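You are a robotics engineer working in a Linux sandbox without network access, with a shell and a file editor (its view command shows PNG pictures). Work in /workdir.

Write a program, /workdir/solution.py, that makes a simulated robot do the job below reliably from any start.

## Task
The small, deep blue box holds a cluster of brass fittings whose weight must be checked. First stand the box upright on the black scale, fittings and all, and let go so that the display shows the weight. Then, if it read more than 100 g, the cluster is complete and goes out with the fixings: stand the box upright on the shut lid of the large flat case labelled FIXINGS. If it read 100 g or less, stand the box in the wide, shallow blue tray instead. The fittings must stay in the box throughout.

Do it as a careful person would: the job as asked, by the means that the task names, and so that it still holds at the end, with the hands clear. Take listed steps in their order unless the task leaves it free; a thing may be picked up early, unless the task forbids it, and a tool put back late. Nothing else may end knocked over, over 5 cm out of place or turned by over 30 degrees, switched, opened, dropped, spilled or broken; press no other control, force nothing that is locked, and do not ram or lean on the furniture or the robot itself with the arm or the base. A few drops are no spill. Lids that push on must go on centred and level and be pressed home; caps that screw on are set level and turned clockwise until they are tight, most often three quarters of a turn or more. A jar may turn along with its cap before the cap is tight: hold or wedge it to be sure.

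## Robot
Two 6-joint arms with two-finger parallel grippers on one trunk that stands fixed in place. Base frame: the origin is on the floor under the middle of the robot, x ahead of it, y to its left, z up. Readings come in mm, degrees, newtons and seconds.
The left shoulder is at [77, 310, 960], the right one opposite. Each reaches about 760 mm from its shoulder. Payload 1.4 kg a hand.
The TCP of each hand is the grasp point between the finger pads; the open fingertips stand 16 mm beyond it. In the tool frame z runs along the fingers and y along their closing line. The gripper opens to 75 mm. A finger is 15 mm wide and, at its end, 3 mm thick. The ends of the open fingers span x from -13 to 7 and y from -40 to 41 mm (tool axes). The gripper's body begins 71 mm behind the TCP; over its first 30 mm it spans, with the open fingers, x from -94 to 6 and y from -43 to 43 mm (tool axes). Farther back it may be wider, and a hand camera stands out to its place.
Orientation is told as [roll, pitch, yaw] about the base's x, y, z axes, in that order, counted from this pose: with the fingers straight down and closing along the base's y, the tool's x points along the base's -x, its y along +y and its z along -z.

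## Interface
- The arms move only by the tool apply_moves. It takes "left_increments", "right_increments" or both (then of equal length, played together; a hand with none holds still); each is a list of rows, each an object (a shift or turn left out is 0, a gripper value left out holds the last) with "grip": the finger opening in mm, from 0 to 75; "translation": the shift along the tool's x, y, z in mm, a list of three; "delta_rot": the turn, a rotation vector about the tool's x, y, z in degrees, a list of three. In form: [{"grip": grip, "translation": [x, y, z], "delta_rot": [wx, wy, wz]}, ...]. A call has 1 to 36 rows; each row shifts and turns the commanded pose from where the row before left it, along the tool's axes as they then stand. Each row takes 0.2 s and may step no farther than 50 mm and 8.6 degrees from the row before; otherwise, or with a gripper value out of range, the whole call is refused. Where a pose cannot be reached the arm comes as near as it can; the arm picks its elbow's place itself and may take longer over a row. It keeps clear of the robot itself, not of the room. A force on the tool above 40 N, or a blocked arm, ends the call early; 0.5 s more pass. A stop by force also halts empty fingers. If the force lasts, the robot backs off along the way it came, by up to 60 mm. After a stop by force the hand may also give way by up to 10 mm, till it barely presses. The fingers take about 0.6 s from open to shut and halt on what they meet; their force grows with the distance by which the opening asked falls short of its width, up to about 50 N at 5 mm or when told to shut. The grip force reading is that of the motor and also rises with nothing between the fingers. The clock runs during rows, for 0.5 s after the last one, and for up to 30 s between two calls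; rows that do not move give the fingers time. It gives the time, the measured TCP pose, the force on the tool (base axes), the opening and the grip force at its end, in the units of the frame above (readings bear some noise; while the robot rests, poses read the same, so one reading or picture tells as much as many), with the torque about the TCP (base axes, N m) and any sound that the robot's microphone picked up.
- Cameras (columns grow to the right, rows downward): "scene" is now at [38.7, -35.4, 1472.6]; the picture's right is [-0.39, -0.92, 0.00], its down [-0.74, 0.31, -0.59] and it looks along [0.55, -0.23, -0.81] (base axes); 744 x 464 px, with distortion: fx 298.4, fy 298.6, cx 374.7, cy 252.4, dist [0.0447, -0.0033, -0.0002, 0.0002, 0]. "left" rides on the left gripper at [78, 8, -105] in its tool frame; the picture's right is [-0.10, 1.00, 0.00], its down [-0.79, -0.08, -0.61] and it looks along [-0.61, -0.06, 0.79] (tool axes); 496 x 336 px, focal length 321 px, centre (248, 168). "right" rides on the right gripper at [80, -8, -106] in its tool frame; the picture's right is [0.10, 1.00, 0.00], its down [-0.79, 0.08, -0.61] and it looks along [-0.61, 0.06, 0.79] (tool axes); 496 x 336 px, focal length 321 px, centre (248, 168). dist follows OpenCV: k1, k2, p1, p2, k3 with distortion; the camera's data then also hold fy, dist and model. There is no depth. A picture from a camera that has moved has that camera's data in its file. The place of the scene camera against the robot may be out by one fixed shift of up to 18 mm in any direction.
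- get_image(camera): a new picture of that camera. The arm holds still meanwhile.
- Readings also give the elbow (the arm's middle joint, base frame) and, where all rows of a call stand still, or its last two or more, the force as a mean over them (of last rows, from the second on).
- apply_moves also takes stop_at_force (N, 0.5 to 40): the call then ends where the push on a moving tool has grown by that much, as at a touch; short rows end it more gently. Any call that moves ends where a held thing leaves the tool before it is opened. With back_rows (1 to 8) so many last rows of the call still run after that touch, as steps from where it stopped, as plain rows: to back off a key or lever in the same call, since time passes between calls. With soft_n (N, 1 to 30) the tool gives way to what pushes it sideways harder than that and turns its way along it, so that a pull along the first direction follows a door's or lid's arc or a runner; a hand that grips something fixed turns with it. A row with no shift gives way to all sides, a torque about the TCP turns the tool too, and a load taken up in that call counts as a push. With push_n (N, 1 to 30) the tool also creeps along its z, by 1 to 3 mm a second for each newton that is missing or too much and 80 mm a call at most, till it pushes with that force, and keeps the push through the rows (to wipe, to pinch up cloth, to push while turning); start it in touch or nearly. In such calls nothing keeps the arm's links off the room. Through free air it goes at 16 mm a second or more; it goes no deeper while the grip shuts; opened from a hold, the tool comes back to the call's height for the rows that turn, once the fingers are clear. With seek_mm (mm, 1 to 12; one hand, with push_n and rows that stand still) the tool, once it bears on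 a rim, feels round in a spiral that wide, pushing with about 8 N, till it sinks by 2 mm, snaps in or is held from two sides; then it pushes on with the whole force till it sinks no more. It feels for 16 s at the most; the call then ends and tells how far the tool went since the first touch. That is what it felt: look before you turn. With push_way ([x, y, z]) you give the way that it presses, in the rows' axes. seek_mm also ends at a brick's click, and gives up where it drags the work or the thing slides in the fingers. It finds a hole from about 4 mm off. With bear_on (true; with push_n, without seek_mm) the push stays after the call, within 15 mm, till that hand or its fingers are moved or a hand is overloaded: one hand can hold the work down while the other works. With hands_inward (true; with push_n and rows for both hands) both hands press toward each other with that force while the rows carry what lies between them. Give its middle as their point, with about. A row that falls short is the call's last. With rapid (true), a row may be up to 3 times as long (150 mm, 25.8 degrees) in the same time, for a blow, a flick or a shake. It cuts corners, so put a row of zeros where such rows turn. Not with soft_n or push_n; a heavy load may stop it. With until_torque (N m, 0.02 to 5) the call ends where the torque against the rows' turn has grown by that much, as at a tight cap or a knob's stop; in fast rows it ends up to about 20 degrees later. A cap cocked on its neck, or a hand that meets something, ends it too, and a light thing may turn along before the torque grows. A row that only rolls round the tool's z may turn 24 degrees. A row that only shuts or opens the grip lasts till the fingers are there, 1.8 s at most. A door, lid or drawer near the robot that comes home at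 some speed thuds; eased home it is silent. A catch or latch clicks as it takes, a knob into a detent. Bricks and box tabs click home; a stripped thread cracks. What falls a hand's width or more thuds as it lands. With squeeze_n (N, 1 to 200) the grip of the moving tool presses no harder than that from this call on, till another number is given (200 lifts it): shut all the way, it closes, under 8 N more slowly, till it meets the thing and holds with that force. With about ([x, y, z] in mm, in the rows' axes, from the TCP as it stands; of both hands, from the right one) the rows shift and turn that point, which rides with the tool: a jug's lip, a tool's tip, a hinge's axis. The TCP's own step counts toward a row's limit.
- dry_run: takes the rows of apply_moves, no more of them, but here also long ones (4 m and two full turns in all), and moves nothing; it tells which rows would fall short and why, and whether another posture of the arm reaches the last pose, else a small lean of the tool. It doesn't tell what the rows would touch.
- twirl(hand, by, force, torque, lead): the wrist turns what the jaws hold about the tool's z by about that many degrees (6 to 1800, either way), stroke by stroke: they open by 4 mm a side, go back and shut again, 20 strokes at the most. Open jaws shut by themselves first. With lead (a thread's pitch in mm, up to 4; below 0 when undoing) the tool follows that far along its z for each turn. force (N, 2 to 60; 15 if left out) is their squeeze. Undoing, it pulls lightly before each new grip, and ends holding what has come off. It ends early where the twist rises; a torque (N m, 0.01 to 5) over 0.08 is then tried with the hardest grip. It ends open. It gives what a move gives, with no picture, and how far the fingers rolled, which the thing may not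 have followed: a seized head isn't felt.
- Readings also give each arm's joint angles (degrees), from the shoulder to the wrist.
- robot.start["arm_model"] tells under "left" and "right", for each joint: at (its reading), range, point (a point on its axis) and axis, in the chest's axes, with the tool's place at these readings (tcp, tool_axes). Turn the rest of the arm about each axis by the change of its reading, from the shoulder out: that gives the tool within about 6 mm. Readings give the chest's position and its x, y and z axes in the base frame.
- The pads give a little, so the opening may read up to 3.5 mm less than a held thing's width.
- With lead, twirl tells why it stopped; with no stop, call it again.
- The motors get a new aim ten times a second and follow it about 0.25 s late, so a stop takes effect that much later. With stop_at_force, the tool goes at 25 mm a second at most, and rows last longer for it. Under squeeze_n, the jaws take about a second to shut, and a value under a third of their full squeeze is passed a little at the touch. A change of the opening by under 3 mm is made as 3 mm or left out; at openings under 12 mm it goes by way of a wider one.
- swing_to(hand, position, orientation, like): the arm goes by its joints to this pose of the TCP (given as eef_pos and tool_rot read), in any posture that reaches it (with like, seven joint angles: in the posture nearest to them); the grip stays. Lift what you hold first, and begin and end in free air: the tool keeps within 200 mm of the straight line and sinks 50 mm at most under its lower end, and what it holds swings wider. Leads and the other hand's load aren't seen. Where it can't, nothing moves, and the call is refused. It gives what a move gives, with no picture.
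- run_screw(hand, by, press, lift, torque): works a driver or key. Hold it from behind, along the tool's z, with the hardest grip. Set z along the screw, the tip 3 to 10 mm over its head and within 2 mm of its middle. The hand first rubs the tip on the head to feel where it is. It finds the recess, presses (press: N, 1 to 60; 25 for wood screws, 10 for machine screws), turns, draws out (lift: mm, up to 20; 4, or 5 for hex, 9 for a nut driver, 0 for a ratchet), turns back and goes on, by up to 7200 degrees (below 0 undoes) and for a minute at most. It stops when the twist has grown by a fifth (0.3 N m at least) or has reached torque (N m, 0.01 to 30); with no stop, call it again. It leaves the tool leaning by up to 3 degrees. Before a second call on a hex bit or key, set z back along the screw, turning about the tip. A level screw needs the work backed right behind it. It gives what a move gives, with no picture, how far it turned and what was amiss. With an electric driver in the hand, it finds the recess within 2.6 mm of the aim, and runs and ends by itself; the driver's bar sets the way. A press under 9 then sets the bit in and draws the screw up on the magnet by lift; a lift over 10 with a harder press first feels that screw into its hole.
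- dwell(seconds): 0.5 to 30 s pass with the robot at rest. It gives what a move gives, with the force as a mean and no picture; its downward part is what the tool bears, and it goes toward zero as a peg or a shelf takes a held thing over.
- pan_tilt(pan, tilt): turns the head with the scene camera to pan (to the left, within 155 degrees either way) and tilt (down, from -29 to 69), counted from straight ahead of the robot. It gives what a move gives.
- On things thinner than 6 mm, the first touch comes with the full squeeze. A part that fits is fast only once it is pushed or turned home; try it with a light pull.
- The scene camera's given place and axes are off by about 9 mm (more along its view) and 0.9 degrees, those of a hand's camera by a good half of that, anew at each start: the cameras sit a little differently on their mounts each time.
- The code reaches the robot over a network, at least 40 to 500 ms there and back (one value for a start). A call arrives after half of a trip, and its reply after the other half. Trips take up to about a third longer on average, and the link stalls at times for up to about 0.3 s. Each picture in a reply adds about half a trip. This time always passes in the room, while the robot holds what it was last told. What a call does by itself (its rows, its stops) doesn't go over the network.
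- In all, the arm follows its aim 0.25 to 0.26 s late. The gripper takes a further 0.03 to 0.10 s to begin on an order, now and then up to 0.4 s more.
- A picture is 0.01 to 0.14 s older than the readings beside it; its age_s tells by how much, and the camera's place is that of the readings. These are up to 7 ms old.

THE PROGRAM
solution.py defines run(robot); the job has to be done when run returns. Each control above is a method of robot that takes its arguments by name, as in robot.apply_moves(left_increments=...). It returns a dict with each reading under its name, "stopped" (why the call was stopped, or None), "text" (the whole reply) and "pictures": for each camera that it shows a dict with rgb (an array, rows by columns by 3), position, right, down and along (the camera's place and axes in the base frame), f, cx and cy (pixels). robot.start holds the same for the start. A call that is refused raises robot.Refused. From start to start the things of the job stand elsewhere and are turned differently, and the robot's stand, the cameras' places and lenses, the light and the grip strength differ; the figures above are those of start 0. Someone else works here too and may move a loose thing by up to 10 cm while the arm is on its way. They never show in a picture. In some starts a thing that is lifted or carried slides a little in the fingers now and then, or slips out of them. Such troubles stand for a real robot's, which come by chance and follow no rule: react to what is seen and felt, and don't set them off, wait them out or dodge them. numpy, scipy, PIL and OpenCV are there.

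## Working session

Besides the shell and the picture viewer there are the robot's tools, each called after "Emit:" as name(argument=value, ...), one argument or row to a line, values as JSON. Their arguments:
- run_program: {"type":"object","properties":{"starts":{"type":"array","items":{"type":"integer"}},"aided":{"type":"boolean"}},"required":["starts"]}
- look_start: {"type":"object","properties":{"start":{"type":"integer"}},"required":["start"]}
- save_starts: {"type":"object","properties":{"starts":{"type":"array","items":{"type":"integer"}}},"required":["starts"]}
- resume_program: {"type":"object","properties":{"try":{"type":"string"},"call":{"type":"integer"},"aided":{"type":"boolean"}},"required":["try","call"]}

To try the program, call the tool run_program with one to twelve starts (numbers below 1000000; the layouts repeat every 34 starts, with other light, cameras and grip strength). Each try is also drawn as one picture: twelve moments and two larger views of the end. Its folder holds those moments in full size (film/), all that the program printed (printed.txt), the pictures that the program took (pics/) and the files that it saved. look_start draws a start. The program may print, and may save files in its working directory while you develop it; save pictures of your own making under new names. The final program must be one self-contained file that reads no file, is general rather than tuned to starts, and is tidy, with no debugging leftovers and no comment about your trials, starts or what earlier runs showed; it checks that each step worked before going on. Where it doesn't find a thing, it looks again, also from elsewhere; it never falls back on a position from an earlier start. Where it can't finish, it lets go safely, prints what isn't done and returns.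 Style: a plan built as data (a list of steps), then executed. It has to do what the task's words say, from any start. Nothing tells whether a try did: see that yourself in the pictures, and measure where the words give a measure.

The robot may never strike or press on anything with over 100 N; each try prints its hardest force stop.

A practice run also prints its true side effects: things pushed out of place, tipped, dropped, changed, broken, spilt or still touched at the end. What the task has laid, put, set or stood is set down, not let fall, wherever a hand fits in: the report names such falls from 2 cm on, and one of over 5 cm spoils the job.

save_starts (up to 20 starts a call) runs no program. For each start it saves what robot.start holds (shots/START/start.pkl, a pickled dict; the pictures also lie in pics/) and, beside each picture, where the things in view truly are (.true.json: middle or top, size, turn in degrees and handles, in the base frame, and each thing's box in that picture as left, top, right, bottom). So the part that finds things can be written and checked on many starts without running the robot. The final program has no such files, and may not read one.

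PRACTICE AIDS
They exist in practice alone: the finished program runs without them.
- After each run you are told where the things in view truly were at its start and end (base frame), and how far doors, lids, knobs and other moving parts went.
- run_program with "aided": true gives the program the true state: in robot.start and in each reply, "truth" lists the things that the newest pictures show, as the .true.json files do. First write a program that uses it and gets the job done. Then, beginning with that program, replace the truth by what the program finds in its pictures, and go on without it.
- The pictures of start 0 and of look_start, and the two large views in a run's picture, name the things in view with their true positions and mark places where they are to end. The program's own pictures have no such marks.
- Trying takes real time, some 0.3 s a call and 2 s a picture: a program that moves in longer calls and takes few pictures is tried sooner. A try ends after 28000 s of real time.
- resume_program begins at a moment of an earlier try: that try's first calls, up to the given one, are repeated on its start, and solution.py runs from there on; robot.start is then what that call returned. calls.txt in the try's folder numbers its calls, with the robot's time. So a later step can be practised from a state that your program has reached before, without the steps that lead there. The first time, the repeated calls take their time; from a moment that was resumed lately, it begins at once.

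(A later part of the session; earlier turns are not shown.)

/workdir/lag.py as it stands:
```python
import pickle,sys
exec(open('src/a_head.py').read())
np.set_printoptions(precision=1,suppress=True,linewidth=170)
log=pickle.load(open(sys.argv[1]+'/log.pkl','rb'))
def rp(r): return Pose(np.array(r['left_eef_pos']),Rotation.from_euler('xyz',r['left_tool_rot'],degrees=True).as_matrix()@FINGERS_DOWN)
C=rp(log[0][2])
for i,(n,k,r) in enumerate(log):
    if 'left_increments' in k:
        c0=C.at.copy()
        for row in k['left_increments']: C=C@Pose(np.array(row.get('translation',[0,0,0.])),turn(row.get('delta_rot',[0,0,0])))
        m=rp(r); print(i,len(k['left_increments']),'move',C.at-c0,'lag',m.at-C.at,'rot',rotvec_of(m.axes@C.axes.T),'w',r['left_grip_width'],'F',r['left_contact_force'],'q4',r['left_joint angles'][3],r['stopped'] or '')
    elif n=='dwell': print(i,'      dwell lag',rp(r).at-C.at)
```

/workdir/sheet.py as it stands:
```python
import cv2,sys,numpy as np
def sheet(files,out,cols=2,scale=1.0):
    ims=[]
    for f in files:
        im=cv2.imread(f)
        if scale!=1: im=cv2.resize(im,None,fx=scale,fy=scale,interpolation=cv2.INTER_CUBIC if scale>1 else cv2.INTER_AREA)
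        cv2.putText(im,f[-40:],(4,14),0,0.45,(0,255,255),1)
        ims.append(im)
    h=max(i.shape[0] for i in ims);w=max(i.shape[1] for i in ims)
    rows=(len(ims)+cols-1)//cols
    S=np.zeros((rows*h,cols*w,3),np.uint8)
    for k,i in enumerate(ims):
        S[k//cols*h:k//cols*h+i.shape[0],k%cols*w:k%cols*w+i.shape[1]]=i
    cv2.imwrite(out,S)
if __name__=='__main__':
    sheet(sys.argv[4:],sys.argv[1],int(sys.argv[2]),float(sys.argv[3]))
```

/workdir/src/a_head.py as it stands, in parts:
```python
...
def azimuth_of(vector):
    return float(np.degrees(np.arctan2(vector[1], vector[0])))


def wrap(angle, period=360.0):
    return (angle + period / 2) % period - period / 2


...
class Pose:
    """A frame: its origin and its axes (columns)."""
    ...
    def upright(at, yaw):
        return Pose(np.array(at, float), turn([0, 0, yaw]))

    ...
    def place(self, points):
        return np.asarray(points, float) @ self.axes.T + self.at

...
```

```bash
cd /workdir; ls runs/006_start0 runs/006_start0/pics | head -80; cat runs/006_start0/dbg.txt; python lag.py runs/006_start0; cat mk.sh; nproc; free -g
```

```text
runs/006_start0:
calls.txt
dbg.txt
film
film.png
log.pkl
pics
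printed.txt
solution.py

runs/006_start0/pics:
000_left.json
000_left.png
000_right.json
000_right.png
000_scene.json
000_scene.png
002_left.json
002_left.png
009_left.json
009_left.png
010_scene.json
010_scene.png
014_left.json
014_left.png
019_left.json
019_left.png
023_left.json
023_left.png
027_left.json
027_left.png
030_left.json
030_left.png
034_left.json
034_left.png
035_scene.json
035_scene.png
039_left.json
039_left.png
040_scene.json
040_scene.png
053_left.json
053_left.png
054_scene.json
054_scene.png
060_left.json
060_left.png
064_left.json
064_left.png
068_left.json
068_left.png
069_scene.json
069_scene.png
072_left.json
072_left.png
077_left.json
077_left.png
081_left.json
081_left.png
084_left.json
084_left.png
088_left.json
088_left.png
091_left.json
091_left.png
093_scene.json
093_scene.png
097_left.json
097_left.png
098_scene.json
098_scene.png
111_left.json
111_left.png
112_scene.json
112_scene.png
117_scene.json
117_scene.png
7 shift [ 10.3   0.5 -12.8] 0.9116154757098385
8 truth [([480.0, 99.0, 770.0], 135.0, 0)]
11 coarse 0.41321590542793274 [487.1  97.  735. ] -50.190732753876894
11 box [484.4  96.1 734.5] -47.7 share 1.0 lean [ 1.  -0.3 -5.3]
11 reach True True
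15 box [486.8  97.1 733.8] -47.2 share 0.88 lean [ 2.2  0.4 -5.9]
15 reach True True
19 box [486.5  97.5 733.8] -47.1 share 0.88 lean [ 2.6  0.3 -6.2]
20 at [4.5 1.2 8.4] [-1.0, -0.8, 2.2]
22 inhand [-0.5 -1.5  0.1  0.  -0.1  0.1] 0.96 width 74.9 box world [485.7  96.1 733.9] [ -0.   -0.1 -47.2]
23 grip 57.4 50.0
25 inhand [ 0.3  3.6 -0.1  1.2  0.1  1.2] 0.94 width 57.4 box world [487.8  98.9 733.8] [ -0.   -0.  -48.9]
28 inhand [ 0.1  0.2  0.2 -0.6 -0.  -0.4] 0.91 width 57.4 box world [475. 105. 761.] [  0.    2.9 -48.2]
29 truth [([472.0, 108.0, 797.0], 136.0, 3)]
29 delta [-7.7  9.3 -1.2]
29 reach True True
32 inhand [ 0.   1.  -0.9 -0.5 -0.1 -0.9] 0.93 width 57.4 box world [658.1 151.2 793. ] [ -0.5  -1.3 -14.1]
33 truth [([655.0, 152.0, 827.0], 169.0, 1)]
34 land 12 [ 1.7 -2.8 16.6] [0.84, -0.88, 1.29] [([657.0, 152.0, 803.0], 169.0, 1)]
35 land 9 [ 1.  -1.9 11.3] [-1.67, -0.33, 0.77] [([656.0, 152.0, 797.0], 169.0, 1)]
36 land 6 [ 1.2 -1.9  8.1] [-2.33, 0.17, 0.72] [([656.0, 153.0, 794.0], 169.0, 1)]
37 land 3 [ 1.6 -2.   5.9] [-1.32, 0.1, 0.94] [([657.0, 153.0, 792.0], 169.0, 1)]
38 land 0 [ 2.4 -1.7  4.1] [-2.72, 0.55, 0.8] [([658.0, 153.0, 790.0], 169.0, 1)]
39 land -3 [ 3.4 -2.   2.8] [-0.72, 0.25, 1.51] [([659.0, 153.0, 789.0], 169.0, 1)]
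40 land -6 [ 4.9 -2.3  3.1] [-1.61, 0.07, 1.84] [([660.0, 152.0, 789.0], 169.0, 1)]
41 land -9 [ 6.2 -2.6  3. ] [-4.92, 1.01, 2.21] [([662.0, 152.0, 790.0], 169.0, 2)]
42 land -12 [ 8.1 -3.3  3.3] [-4.16, 1.01, 3.64] [([664.0, 152.0, 790.0], 169.0, 2)]
44 inhand [ 0.1  0.2  0.2 -0.2  0.3 -0.3] 0.92 width 57.4 box world [667.7 150.  754.9] [ -0.7  -2.7 -13.5]
45 truth [([664.0, 152.0, 790.0], 169.0, 2)]
46 open [ 8.3 -3.4 -0.1]
57 truth [([665.0, 151.0, 788.0], 170.0, 0)]
60 coarse 0.7137083411216736 [665.4 144.7 751.8] -9.392402757804447
60 box [666.4 145.1 753.1] -13.0 share 0.99 lean [ 1.7 -0.1 -5.4]
60 reach True True
64 box [666.3 149.5 752.7] -12.4 share 0.95 lean [ 3.   0.9 -6.6]
64 reach True True
67 box [665.9 148.8 752.8] -12.6 share 0.87 lean [ 2.8  1.  -6.6]
68 at [-1.5  2.1 -0.5] [-1.7, 0.3, 2.7]
70 inhand [-0.   1.6  3.   0.1  4.  -0.2] 0.87 width 74.9 box world [665.  150.4 751.2] [  0.2   4.  -12.6]
71 grip 57.4 50.1
73 inhand [-1.7  0.1 -1.4 -0.5 -4.2 -0.1] 0.83 width 57.4 box world [668.5 149.6 753.9] [ -0.1  -0.2 -12.2]
76 inhand [ 0.6  0.5 -0.1 -0.3  0.2 -0.3] 0.86 width 57.4 box world [653.8 153.7 764.3] [  0.6   4.1 -11.8]
77 truth [([653.0, 154.0, 797.0], 169.0, 4)]
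77 goal [ 512.8 -271.5  803.8] [ -1.4 -41.9   0. ]
77 reach True True
80 inhand [ 5.  -0.3  1.7  0.   0.9 -0.2] 0.54 width 57.4 box world [ 519.  -264.4  838.8] [  1.7  -1.  -51.1]
81 truth [([514.0, -258.0, 860.0], 130.0, 3)]
82 land 12 [ 4.5  3.6 21.1] [-3.29, 3.86, 1.17] [([515.0, -260.0, 847.0], 130.0, 3)]
83 land 9 [ 4.9  3.3 21.1] [-6.14, 8.02, 1.04] [([515.0, -260.0, 847.0], 130.0, 3)]
84 land 6 [ 4.8  2.6 20.9] [0.99, -1.27, 1.62] [([516.0, -261.0, 847.0], 130.0, 3)]
85 land 3 [ 5.7  1.9 21.2] [-1.92, 3.11, 2.33] [([516.0, -262.0, 847.0], 130.0, 3)]
86 land 0 [ 6.1  0.6 21.3] [-2.59, 3.72, 2.63] [([517.0, -263.0, 848.0], 130.0, 3)]
87 land -3 [ 6.6 -0.5 21.6] [-3.12, 4.46, 2.96] [([518.0, -265.0, 848.0], 130.0, 3)]
88 land -6 [ 7.8 -1.5 21.5] [-4.56, 5.77, 2.9] [([519.0, -266.0, 849.0], 130.0, 4)]
89 land -9 [ 8.  -2.3 21.6] [-0.86, 1.61, 3.41] [([520.0, -267.0, 849.0], 130.0, 4)]
90 land -12 [ 8.9 -2.7 21.9] [-4.94, 6.42, 3.8] [([520.0, -268.0, 849.0], 130.0, 4)]
92 inhand [ 4.  -0.4  1.8  0.5 -0.8  0.1] 0.96 width 57.4 box world [ 525.9 -277.1  822.2] [ -0.5  -5.  -51.6]
93 truth [([520.0, -268.0, 849.0], 130.0, 4)]
94 open [ 7.8 -1.2  5.1]
97 truth [([522.0, -269.0, 845.0], 130.0, 0)]
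1       dwell lag [0. 0. 0.]
4 8 move [ -6.2  43.9 -18.6] lag [-1.6 -3.   0.6] rot [-0.1  0.2 -0.4] w 74.9 F [-2.5, -3.2, -1.7] q4 87.2 
6       dwell lag [-1.6 -2.8  0.7]
9 18 move [ 217.7 -386.3 -110.1] lag [-0.9  2.7  1.3] rot [ 0.  -0.3  0.4] w 74.9 F [-5.5, 2.0, -0.6] q4 72.3 
10       dwell lag [-0.9  2.6  1.4]
12 6 move [  7.3 -20.3 -56.8] lag [-3.7  0.  -5.5] rot [0.5 0.8 0.2] w 74.9 F [5.4, -3.8, -1.9] q4 114.2 
13 1 move [3.1 2.7 6.9] lag [-4.1 -1.  -6.1] rot [0.6 0.7 0.3] w 74.9 F [5.3, -3.1, -1.8] q4 114.7 
14       dwell lag [-4.1 -0.9 -6.2]
16 1 move [ 2.9  1.9 -0.1] lag [-2.9 -2.7 -3.9] rot [ 0.1  0.8 -0.2] w 74.9 F [3.0, -2.2, -0.7] q4 115.0 
17 1 move [-1.3  1.8 -2.3] lag [-2.8 -3.5 -4.4] rot [-0.3  0.6 -0.5] w 74.9 F [3.7, -1.2, -0.5] q4 115.8 
18       dwell lag [-2.9 -3.4 -4.4]
20 6 move [  0.1   1.2 -44.5] lag [ 1.2 -2.4  4. ] rot [-0.3 -0.4 -0. ] w 74.9 F [-1.0, -0.8, 2.2] q4 117.7 
21       dwell lag [ 1.1 -2.4  3.9]
23 2 move [0. 0. 0.] lag [ 0.9 -2.4  3.9] rot [-0.3 -0.4 -0. ] w 57.4 F [-1.4, -0.1, 1.2] q4 117.7 
24       dwell lag [ 1.  -2.4  3.9]
26 5 move [ 0.3 -0.3 45. ] lag [ -9.5   2.1 -13.8] rot [ 0.8  2.3 -0.1] w 57.4 F [4.5, -1.0, -5.6] q4 116.3 
27       dwell lag [ -9.4   2.5 -13.9]
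30 14 move [177.5  52.8  22.6] lag [-8.  -1.9 -4.5] rot [ 0.5  1.1 -0.7] w 57.4 F [4.1, -1.6, -1.1] q4 67.5 
31       dwell lag [-8.  -1.5 -4.9]
34 3 move [  0.6  -0.2 -29.2] lag [-7.1 -1.6 -0.3] rot [ 0.4  0.9 -0.7] w 57.4 F [0.4, -0.7, 0.4] q4 69.3 
35 3 move [ 0. -0. -3.] lag [-7.8 -0.6 -2.6] rot [ 0.5  1.2 -0.6] w 57.4 F [-1.0, -0.4, 0.3] q4 69.4 
36 3 move [ 0.1 -0.  -3. ] lag [-7.7 -0.6 -2.8] rot [ 0.5  1.3 -0.6] w 57.4 F [-1.7, 1.0, 0.1] q4 69.4 
37 3 move [ 0.1 -0.  -3. ] lag [-7.4 -0.7 -2. ] rot [ 0.5  1.3 -0.5] w 57.4 F [-1.7, -0.4, 0.3] q4 69.4 
38 3 move [ 0.1 -0.  -3. ] lag [-6.6 -0.4 -0.8] rot [ 0.5  1.1 -0.5] w 57.4 F [-2.8, 0.4, 0.2] q4 69.4 
39 3 move [ 0.1 -0.  -3. ] lag [-5.7 -0.6  0.9] rot [ 0.4  0.9 -0.5] w 57.4 F [-1.7, 0.6, 0.5] q4 69.4 
40 3 move [ 0. -0. -3.] lag [-4.3 -0.9  4.2] rot [ 0.3  0.6 -0.5] w 57.4 F [-0.8, 0.3, 1.8] q4 69.5 
41 3 move [ 0. -0. -3.] lag [-3.  -1.2  7.1] rot [ 0.2  0.2 -0.6] w 57.4 F [-3.8, 1.1, 2.3] q4 69.4 
42 3 move [ 0. -0. -3.] lag [-1.1 -1.9 10.4] rot [ 0.1 -0.5 -0.5] w 57.4 F [-5.3, 1.2, 3.3] q4 69.4 
43       dwell lag [-1.  -1.9 10.4]
46 2 move [0. 0. 0.] lag [-0.9 -2.   7. ] rot [ 0.1 -0.2 -0.4] w 74.9 F [-6.3, 1.8, 2.1] q4 69.1 
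47 7 move [ 0.3  0.1 70. ] lag [ -3.7  -1.8 -13.8] rot [ 0.4  1.2 -0.4] w 74.9 F [0.6, -0.5, -2.3] q4 63.9 
48 6 move [-122.6   24.    63.4] lag [0.7 0.8 3.3] rot [ 0.  -0.4  0.1] w 74.9 F [4.2, -0.7, 0.9] q4 35.1 
49       dwell lag [0.7 1.  3.2]
51 7 move [ -82.2 -135.2  -13.6] lag [ 1.6 -0.6  4.8] rot [-0.8 -0.5 -0.3] w 74.9 F [-1.1, 2.1, 0.4] q4 35.6 
52       dwell lag [ 1.6 -0.7  4.7]
54 14 move [ 71.6 289.3   1.3] lag [-0.4 -1.7  2.8] rot [ 0.3 -0.5 -0.2] w 74.9 F [-2.9, -1.2, -1.3] q4 56.1 
55       dwell lag [-0.4 -1.7  2.7]
58 7 move [  24.6 -150.5  -24. ] lag [-0.4  1.4  5.3] rot [-0.3 -0.3 -0.4] w 74.9 F [-13.7, 4.4, -2.8] q4 31.8 
59       dwell lag [-0.   1.3  5.6]
61 9 move [101.  -34.8 -58.1] lag [ 0.8 -0.3  8.7] rot [-0.1 -0.7 -0.1] w 74.9 F [2.9, -0.5, 1.3] q4 87.6 
62 1 move [-0.7  0.4 -2.2] lag [ 1.2 -0.7  9. ] rot [-0.1 -0.8 -0.1] w 74.9 F [-2.3, 0.7, 1.6] q4 87.7 
63       dwell lag [ 1.2 -0.6  8.9]
65 1 move [-0.4  4.6 -0.6] lag [ 1.7 -1.7  8.2] rot [-0.4 -0.5  0.1] w 74.9 F [3.6, -0.3, 1.2] q4 88.7 
66       dwell lag [ 1.7 -1.7  8. ]
68 6 move [ -1.4   0.9 -43.9] lag [ 0.6 -0.   7.5] rot [-0.5 -0.6  0.2] w 74.9 F [-1.7, 0.3, 2.7] q4 90.9 
69       dwell lag [ 0.5 -0.1  7.6]
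71 2 move [0. 0. 0.] lag [ 0.4 -0.4  7.5] rot [-0.4 -0.7  0.1] w 57.4 F [-1.4, 1.2, 2.5] q4 90.9 
72       dwell lag [ 0.4 -0.4  7.5]
74 5 move [ 0.5 -0.3 45. ] lag [-10.6   2.3 -26.1] rot [0.7 3.3 0.1] w 57.4 F [-0.6, 0.3, -4.6] q4 90.7 
75       dwell lag [-10.5   2.3 -26. ]
78 32 move [-146.4 -417.9   61. ] lag [-0.8  6.7 -8. ] rot [1.3 1.  0.5] w 57.4 F [-5.8, 6.1, -1.8] q4 33.6 
79       dwell lag [-0.9  6.7 -7.9]
82 3 move [  0.4  -0.5 -22.9] lag [-1.3  4.9  1.2] rot [0.5 0.5 0.5] w 57.4 F [-4.0, 5.0, 0.0] q4 36.9 
83 3 move [ 0. -0. -3.] lag [-0.9  4.6  4.2] rot [0.5 0.5 0.6] w 57.4 F [-4.9, 7.0, 1.2] q4 36.7 
84 3 move [ 0. -0. -3.] lag [-1.1  4.   7. ] rot [0.2 0.3 0.4] w 57.4 F [-1.1, 0.8, 2.0] q4 36.9 
85 3 move [ 0. -0. -3.] lag [-0.2  3.3 10.3] rot [-0.1  0.1  0.4] w 57.4 F [-3.1, 3.5, 1.4] q4 37.2 
86 3 move [ 0.  0. -3.] lag [ 0.2  2.  13.4] rot [-0.5 -0.2  0.4] w 57.4 F [-1.9, 1.9, 2.9] q4 37.2 
87 3 move [-0.  0. -3.] lag [ 0.7  0.8 16.7] rot [-0.8 -0.4  0.3] w 57.4 F [-3.2, 3.9, 2.5] q4 37.1 
88 3 move [-0.  0. -3.] lag [ 1.9 -0.2 19.6] rot [-1.2 -0.8  0.4] w 57.4 F [-3.4, 6.3, 2.8] q4 36.7 
89 3 move [-0.   0.1 -3. ] lag [ 2.2 -1.1 22.7] rot [-1.5 -1.   0.4] w 57.4 F [-1.2, 1.5, 3.4] q4 36.9 
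90 3 move [-0.   0.1 -3. ] lag [ 3.1 -1.5 26. ] rot [-1.7 -1.1  0.4] w 57.4 F [-3.6, 4.7, 3.7] q4 36.9 
91       dwell lag [ 3.2 -1.5 26. ]
94 2 move [0. 0. 0.] lag [ 2.  -0.   9.2] rot [-0.6 -0.3  0.4] w 74.9 F [-2.5, 2.2, 0.4] q4 36.9 
95 7 move [ 0.4 -0.8 70. ] lag [ 2.7 -0.8 18.2] rot [-1.7 -1.2  0.2] w 74.9 F [-3.0, 3.2, 0.7] q4 16.6 
96 22 move [-112.7  566.7   72.3] lag [-0.9 -0.  -0.1] rot [-0.3 -0.5  0.1] w 74.9 F [-3.5, -0.3, -2.2] q4 87.8 
#!/bin/bash
# usage: mk.sh exp.py  -> solution.py = kin.py + exp.py
cat kin.py "$@" > solution.py
2
               total        used        free      shared  buff/cache   available
Mem:               3           0           3           0           0           3
Swap:              0           0           0
```

```bash
cd /workdir; python sheet.py v/disp0.png 2 1.4 runs/006_start0/pics/060_left.png runs/006_start0/pics/064_left.png runs/006_start0/pics/068_left.png runs/006_start0/pics/072_left.png
```

```text
(no output)
```

View /workdir/v/disp0.png

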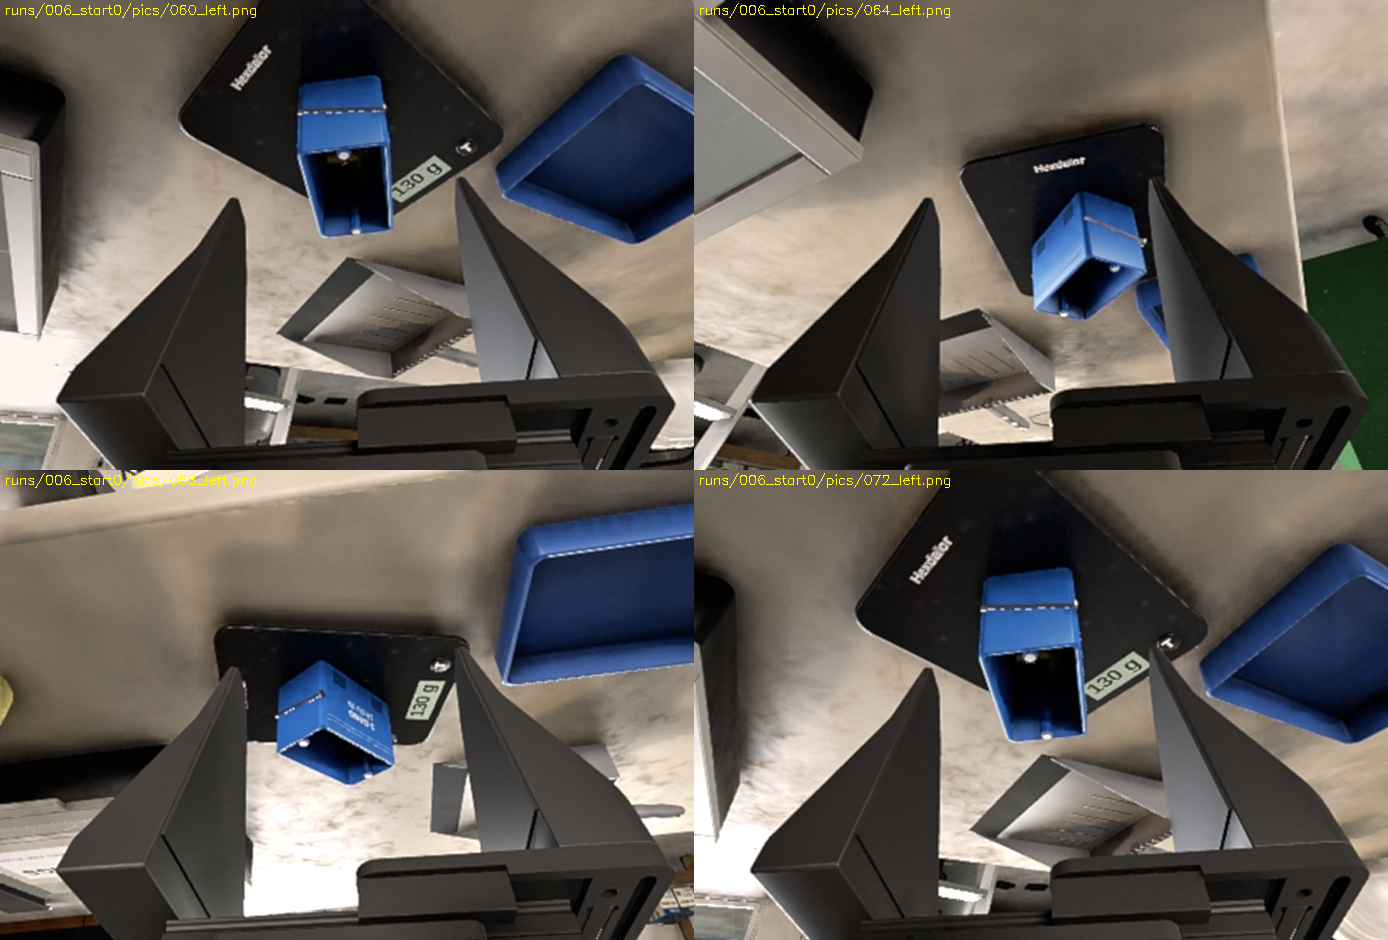

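View /workdir/start0/pics/000_scene.png

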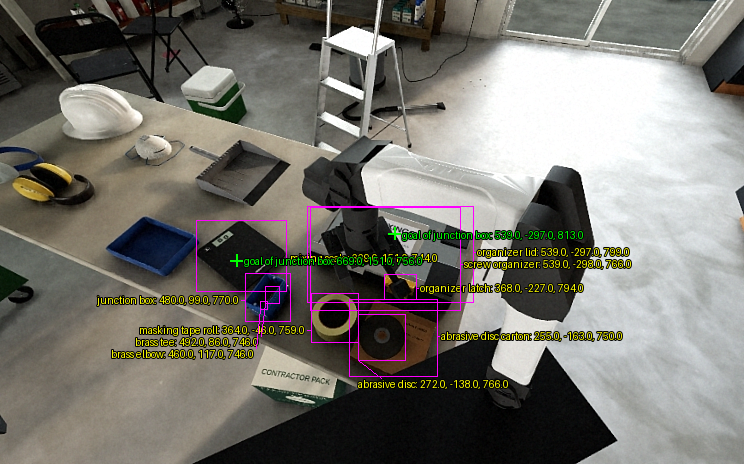

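```bash
cd /workdir; cat t8.py; cat shots/3/pics/000_scene.true.json | python -c "
import json,sys
d=json.load(sys.stdin)
for t in (d if isinstance(d,list) else d.get('things',d)): print(t)"; ls shots/3 shots/3/pics
```

```text
import pickle,json,time,sys
src=open('src/a_head.py').read()+open('src/b_vision.py').read()
src=src.replace("    return pose if score >","    SC.append(round(score,2))\n    return pose if score >").replace("        if score > 0.55 and share","        SC.append((round(score,2),round(float(share),2)))\n        if score > 0.55 and share")
SC=[]
exec(src)
np.set_printoptions(precision=0,suppress=True,linewidth=170)
items=[]
for st in (0,3,5,10):
    log=pickle.load(open(f'runs/005_start{st}/log.pkl','rb')); items.append((f'p{st}',log[0]['pic'],log[0]['truth']))
for s in range(int(sys.argv[1]),int(sys.argv[2])):
    items.append((s,pickle.load(open(f'shots/{s}/start.pkl','rb'))['pictures']['scene'],json.load(open(f'shots/{s}/pics/000_scene.true.json'))['things']))
for n,p,T in items:
    T={t['name']:t for t in T}; v=View.of(p); SC.clear(); t0=time.time()
    b=find_box(v,lambda p:BENCH_Z); s=find_scale(v); l=find_lid(v) if isinstance(n,str) else None; tr=find_tray(v)
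    def e(p,t,yaw,per): return None if p is None else np.r_[p.at[:2]-t['centre'][:2],wrap(p.yaw-yaw,per)]
    B=T['junction box']
    print(n,'box',e(b,B,135,180),'scale',e(s,T['mixing scale'],T['mixing scale']['yaw'],360),'lid',e(l,T['organizer lid'],-135,360),'tray',e(tr,B,45,180),SC,'%.1f'%(time.time()-t0))
{'name': 'junction box', 'centre': [516.0, 135.0, 770.0], 'size': [95.0, 58.0, 70.0], 'yaw': 135.0, 'tilt': 0, 'foot_top_z': [735.0, 805.0], 'box': [172, 345, 235, 410]}
{'name': 'mixing scale', 'centre': [665.0, 224.0, 744.0], 'size': [170.0, 220.0, 18.0], 'yaw': -149.0, 'tilt': 0, 'foot_top_z': [735.0, 753.0], 'box': [94, 293, 221, 397]}
{'name': 'organizer lid', 'centre': [575.0, -261.0, 799.0], 'handles': [[501.0, -91.0, 804.0]], 'moves': 'turns', 'axis': [0.71, 0.71, 0.0], 'pivot': [693.0, -382.0, 799.0], 'now': -0.0, 'shut_open': [0.0, 110.0], 'box': [258, 289, 451, 377]}
{'name': 'abrasive disc', 'centre': [308.0, -103.0, 766.0], 'size': [114.0, 114.0, 3.0], 'yaw': 135.0, 'tilt': 0, 'foot_top_z': [765.0, 768.0], 'box': [317, 394, 376, 458]}
{'name': 'organizer latch', 'centre': [403.0, -191.0, 794.0], 'handles': [[395.0, -183.0, 776.0]], 'moves': 'turns', 'axis': [0.71, 0.71, 0.0], 'pivot': [412.0, -199.0, 813.0], 'now': -0.0, 'shut_open': [0.0, 70.0], 'box': [354, 347, 390, 374]}
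{'name': 'abrasive disc carton', 'centre': [290.0, -127.0, 750.0], 'size': [170.0, 160.0, 30.0], 'yaw': -135.0, 'tilt': 0, 'foot_top_z': [735.0, 765.0], 'box': [303, 375, 418, 495]}
{'name': 'masking tape roll', 'centre': [400.0, -11.0, 759.0], 'size': [114.0, 114.0, 48.0], 'yaw': 135.0, 'tilt': 0, 'foot_top_z': [735.0, 783.0], 'box': [258, 368, 319, 436]}
{'name': 'wire nut', 'centre': [442.0, -286.0, 751.0], 'size': [16.0, 16.0, 25.0], 'yaw': -177.0, 'tilt': 0, 'foot_top_z': [739.0, 764.0], 'box': [397, 334, 404, 343]}
{'name': 'corner bracket', 'centre': [499.0, -230.0, 759.0], 'size': [40.0, 30.0, 40.0], 'yaw': 149.0, 'tilt': 0, 'foot_top_z': [739.0, 779.0]}
{'name': 'corner bracket', 'centre': [541.0, -187.0, 759.0], 'size': [40.0, 30.0, 40.0], 'yaw': 164.0, 'tilt': 0, 'foot_top_z': [739.0, 779.0]}
{'name': 'screw organizer', 'centre': [574.0, -263.0, 766.0], 'size': [420.0, 336.0, 62.0], 'yaw': -135.0, 'tilt': 0, 'foot_top_z': [735.0, 797.0], 'box': [262, 291, 451, 387]}
{'name': 'brass tee', 'centre': [527.0, 121.0, 746.0], 'size': [52.0, 33.0, 14.0], 'yaw': 135.0, 'tilt': 0, 'foot_top_z': [739.0, 753.0], 'box': [201, 361, 220, 384]}
{'name': 'brass elbow', 'centre': [495.0, 152.0, 746.0], 'size': [35.0, 35.0, 14.0], 'yaw': 135.0, 'tilt': 0, 'foot_top_z': [739.0, 753.0], 'box': [193, 383, 203, 393]}
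{'name': 'driver bit', 'centre': [640.0, -88.0, 742.0], 'size': [51.0, 8.0, 7.0], 'yaw': 135.0, 'tilt': 0, 'foot_top_z': [739.0, 746.0]}
{'name': 'mixing scale tare button', 'centre': [574.0, 269.0, 754.0], 'handles': [[574.0, 269.0, 755.0]], 'moves': 'slides', 'axis': [0.0, 0.0, -1.0], 'now': -0.0, 'shut_open': [0.0, 2.0], 'box': [132, 377, 143, 386]}
{'name': 'corner bracket', 'centre': [612.0, -343.0, 759.0], 'size': [40.0, 30.0, 40.0], 'yaw': 142.0, 'tilt': 0, 'foot_top_z': [739.0, 779.0]}
shots/3:
pics
start.pkl

shots/3/pics:
000_left.json
000_left.png
000_left.true.json
000_right.json
000_right.png
000_right.true.json
000_scene.json
000_scene.png
000_scene.true.json
```

```bash
cd /workdir; cat > tab2.py <<'E'
import json,pickle
exec(open('src/a_head.py').read())
np.set_printoptions(precision=0,suppress=True,linewidth=170)
J=np.array([60,300,0.])
for s in range(34):
    T={t['name']:t for t in json.load(open(f'shots/{s}/pics/000_scene.true.json'))['things']}
    b=np.array(T['junction box']['centre']); sc=T['mixing scale']; P=Pose.upright(sc['centre'],sc['yaw'])
    d=P.place([0,-89,0]); az=azimuth_of(P.at-J)
    print(s,'box',b[:2],'scale-box',(P.at-b)[:2],'r',round(np.linalg.norm((P.at-J)[:2])),'az',round(az),'disp dir rel',round(wrap(azimuth_of(d-P.at)-az)),'disp r',round(np.linalg.norm((d-J)[:2])), 'rbox',round(np.linalg.norm((b-J)[:2])),'boxaz',round(azimuth_of(b-J)))
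E
python tab2.py
```

```text
0 box [480.  99.] scale-box [189.  52.] r 627 az -14 disp dir rel 44 disp r 694 rbox 466 boxaz -26
1 box [480. 170.] scale-box [122. 121.] r 542 az -1 disp dir rel -19 disp r 627 rbox 440 boxaz -17
2 box [480.  99.] scale-box [222.  53.] r 659 az -13 disp dir rel 151 disp r 583 rbox 466 boxaz -26
3 box [516. 135.] scale-box [149.  89.] r 610 az -7 disp dir rel 128 disp r 559 rbox 485 boxaz -20
4 box [551. 170.] scale-box [152.  76.] r 645 az -5 disp dir rel 144 disp r 576 rbox 508 boxaz -15
5 box [551.  99.] scale-box [125.  98.] r 625 az -9 disp dir rel -43 disp r 693 rbox 531 boxaz -22
6 box [516. 135.] scale-box [166.  98.] r 626 az -6 disp dir rel -41 disp r 695 rbox 485 boxaz -20
7 box [516. 135.] scale-box [168.  67.] r 632 az -9 disp dir rel -45 disp r 697 rbox 485 boxaz -20
8 box [516. 135.] scale-box [139. 117.] r 597 az -5 disp dir rel 47 disp r 661 rbox 485 boxaz -20
9 box [551.  99.] scale-box [136.  97.] r 636 az -9 disp dir rel -132 disp r 580 rbox 531 boxaz -22
10 box [480. 170.] scale-box [139. 102.] r 560 az -3 disp dir rel 52 disp r 619 rbox 440 boxaz -17
11 box [551. 170.] scale-box [126. 107.] r 617 az -2 disp dir rel -126 disp r 570 rbox 508 boxaz -15
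12 box [516. 135.] scale-box [159.  65.] r 623 az -9 disp dir rel -31 disp r 701 rbox 485 boxaz -20
13 box [516. 135.] scale-box [133.  81.] r 595 az -8 disp dir rel 156 disp r 515 rbox 485 boxaz -20
14 box [516. 135.] scale-box [171.  71.] r 634 az -9 disp dir rel 149 disp r 560 rbox 485 boxaz -20
15 box [480. 170.] scale-box [146.  89.] r 567 az -4 disp dir rel -138 disp r 505 rbox 440 boxaz -17
16 box [586. 135.] scale-box [168.  83.] r 699 az -7 disp dir rel -51 disp r 758 rbox 551 boxaz -17
17 box [586. 135.] scale-box [135. 141.] r 661 az -2 disp dir rel 136 disp r 601 rbox 551 boxaz -17
18 box [480.  99.] scale-box [137. 100.] r 566 az -10 disp dir rel -19 disp r 651 rbox 466 boxaz -26
19 box [516.  64.] scale-box [166.  63.] r 646 az -16 disp dir rel -11 disp r 733 rbox 513 boxaz -27
20 box [480.  99.] scale-box [141.  76.] r 575 az -13 disp dir rel 57 disp r 628 rbox 466 boxaz -26
21 box [480.  99.] scale-box [166.  85.] r 597 az -11 disp dir rel -116 disp r 564 rbox 466 boxaz -26
22 box [551.  99.] scale-box [124.  66.] r 630 az -12 disp dir rel 146 disp r 558 rbox 531 boxaz -22
23 box [480.  99.] scale-box [169. 126.] r 594 az -7 disp dir rel -31 disp r 672 rbox 466 boxaz -26
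24 box [480. 170.] scale-box [202.  46.] r 628 az -8 disp dir rel -55 disp r 682 rbox 440 boxaz -17
25 box [480. 170.] scale-box [166.  68.] r 589 az -6 disp dir rel 51 disp r 649 rbox 440 boxaz -17
26 box [516. 205.] scale-box [161.  43.] r 619 az -5 disp dir rel 144 disp r 550 rbox 466 boxaz -12
27 box [480.  99.] scale-box [208.  49.] r 646 az -14 disp dir rel -43 disp r 713 rbox 466 boxaz -26
28 box [551.  99.] scale-box [177.  93.] r 677 az -9 disp dir rel -35 disp r 751 rbox 531 boxaz -22
29 box [480. 170.] scale-box [200.  47.] r 626 az -8 disp dir rel 55 disp r 681 rbox 440 boxaz -17
30 box [480.  99.] scale-box [195.  70.] r 629 az -12 disp dir rel -22 disp r 712 rbox 466 boxaz -26
31 box [516.  64.] scale-box [124.  95.] r 597 az -14 disp dir rel -48 disp r 659 rbox 513 boxaz -27
32 box [516. 135.] scale-box [152.  83.] r 614 az -8 disp dir rel 153 disp r 536 rbox 485 boxaz -20
33 box [516. 135.] scale-box [189.  61.] r 653 az -9 disp dir rel -123 disp r 610 rbox 485 boxaz -20
```

```bash
cd /workdir; find / -iname "*.ttf" -o -iname "*.otf" 2>/dev/null | grep -v ^/proc | head -30; python -c "
import PIL,cv2,numpy,scipy; print(PIL.__version__,cv2.__version__,numpy.__version__,scipy.__version__)
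import pickle
s=pickle.load(open('shots/0/start.pkl','rb')); print(s['arm_model']['left']); print(s.keys())"
python - <<'E'
import cv2,numpy as np
ims=[]
for f,(x,y) in (('060',(298,128)),('068',(302,165)),('072',(302,148))):
    im=cv2.imread(f'/workdir/runs/006_start0/pics/{f}_left.png')[y-35:y+35,x-35:x+35]
    ims.append(cv2.resize(im,None,fx=6,fy=6,interpolation=cv2.INTER_CUBIC))
cv2.imwrite('/workdir/v/d1.png',np.hstack(ims))
E
```

```text
12.3.0 4.12.0 2.3.5 1.16.1
{'at': [-31.63, 5.2, 0.0, 90.36, 84.17, 90.63, -31.48], 'range': [[-148.0, 173.0], [-88.0, 118.0], [0.0, 0.0], [2.0, 175.0], [-88.0, 88.0], [2.0, 178.0], [-118.0, 118.0]], 'point': [[60.0, 300.0, -40.9], [77.0, 310.5, 0.0], [77.0, 310.5, 0.0], [97.4, 323.0, 262.9], [310.0, 454.0, 298.9], [343.9, 474.9, 225.1], [310.2, 454.6, 189.6]], 'axis': [[0.0, 0.0, -1.0], [-0.5244, 0.8515, 0.0], [0.0, 0.0, 0.0], [-0.5244, 0.8515, 0.0], [-0.5244, 0.8515, 0.0], [0.8514, 0.5244, 0.0047], [0.0017, -0.0118, 0.9999]], 'slides': [False, False, False, False, False, False, False], 'tcp': [266.0, 456.0, 58.7], 'tool_axes': [[-1.0, -0.0026, 0.0017], [-0.0026, 0.9999, 0.0118], [-0.0017, 0.0118, -0.9999]]}
dict_keys(['stopped', 'text', 'time_s', 'left_eef_pos', 'left_tool_rot', 'left_contact_force', 'left_ft_torque', 'left_grip_width', 'left_grasp_force', 'left_joint angles', 'left_elbow', 'right_eef_pos', 'right_tool_rot', 'right_contact_force', 'right_ft_torque', 'right_grip_width', 'right_grasp_force', 'right_joint angles', 'right_elbow', 'chest position', 'chest axes', 'head pan, tilt', 'pictures', 'arm_model'])
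```

View /workdir/v/d1.png

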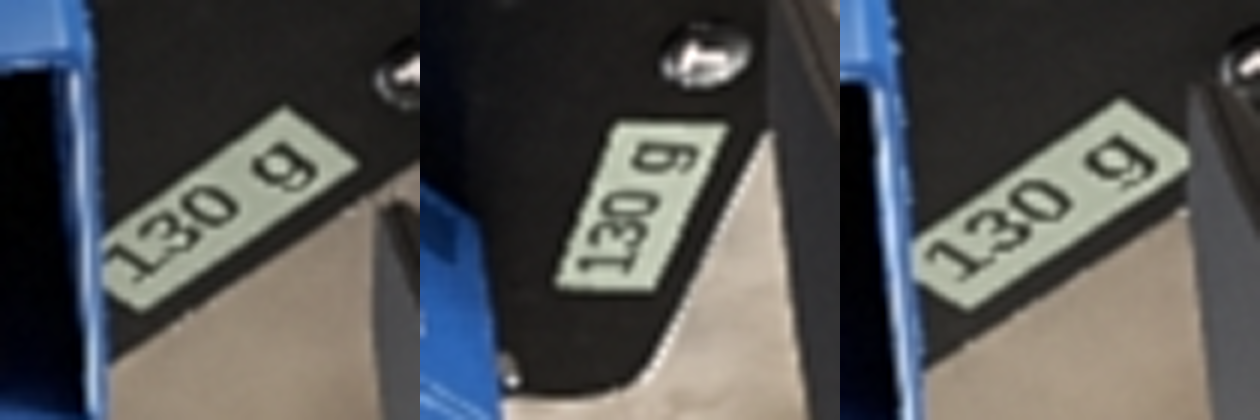

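```bash
cd /workdir; P=runs/006_start0/pics; python sheet.py v/s1.png 3 1.0 $P/014_left.png $P/023_left.png $P/034_left.png $P/039_left.png $P/053_left.png $P/081_left.png $P/091_left.png $P/097_left.png $P/111_left.png; python - <<'E'
import cv2,numpy as np
P='/workdir/runs/006_start0/pics/'
ims=[cv2.resize(cv2.imread(P+f'{n}_scene.png')[90:400,170:620],None,fx=1.6,fy=1.6,interpolation=cv2.INTER_CUBIC) for n in ('010','035','040','098')]
cv2.imwrite('/workdir/v/s2.png',np.vstack([np.hstack(ims[:2]),np.hstack(ims[2:])]))
E
```

```text
(no output)
```

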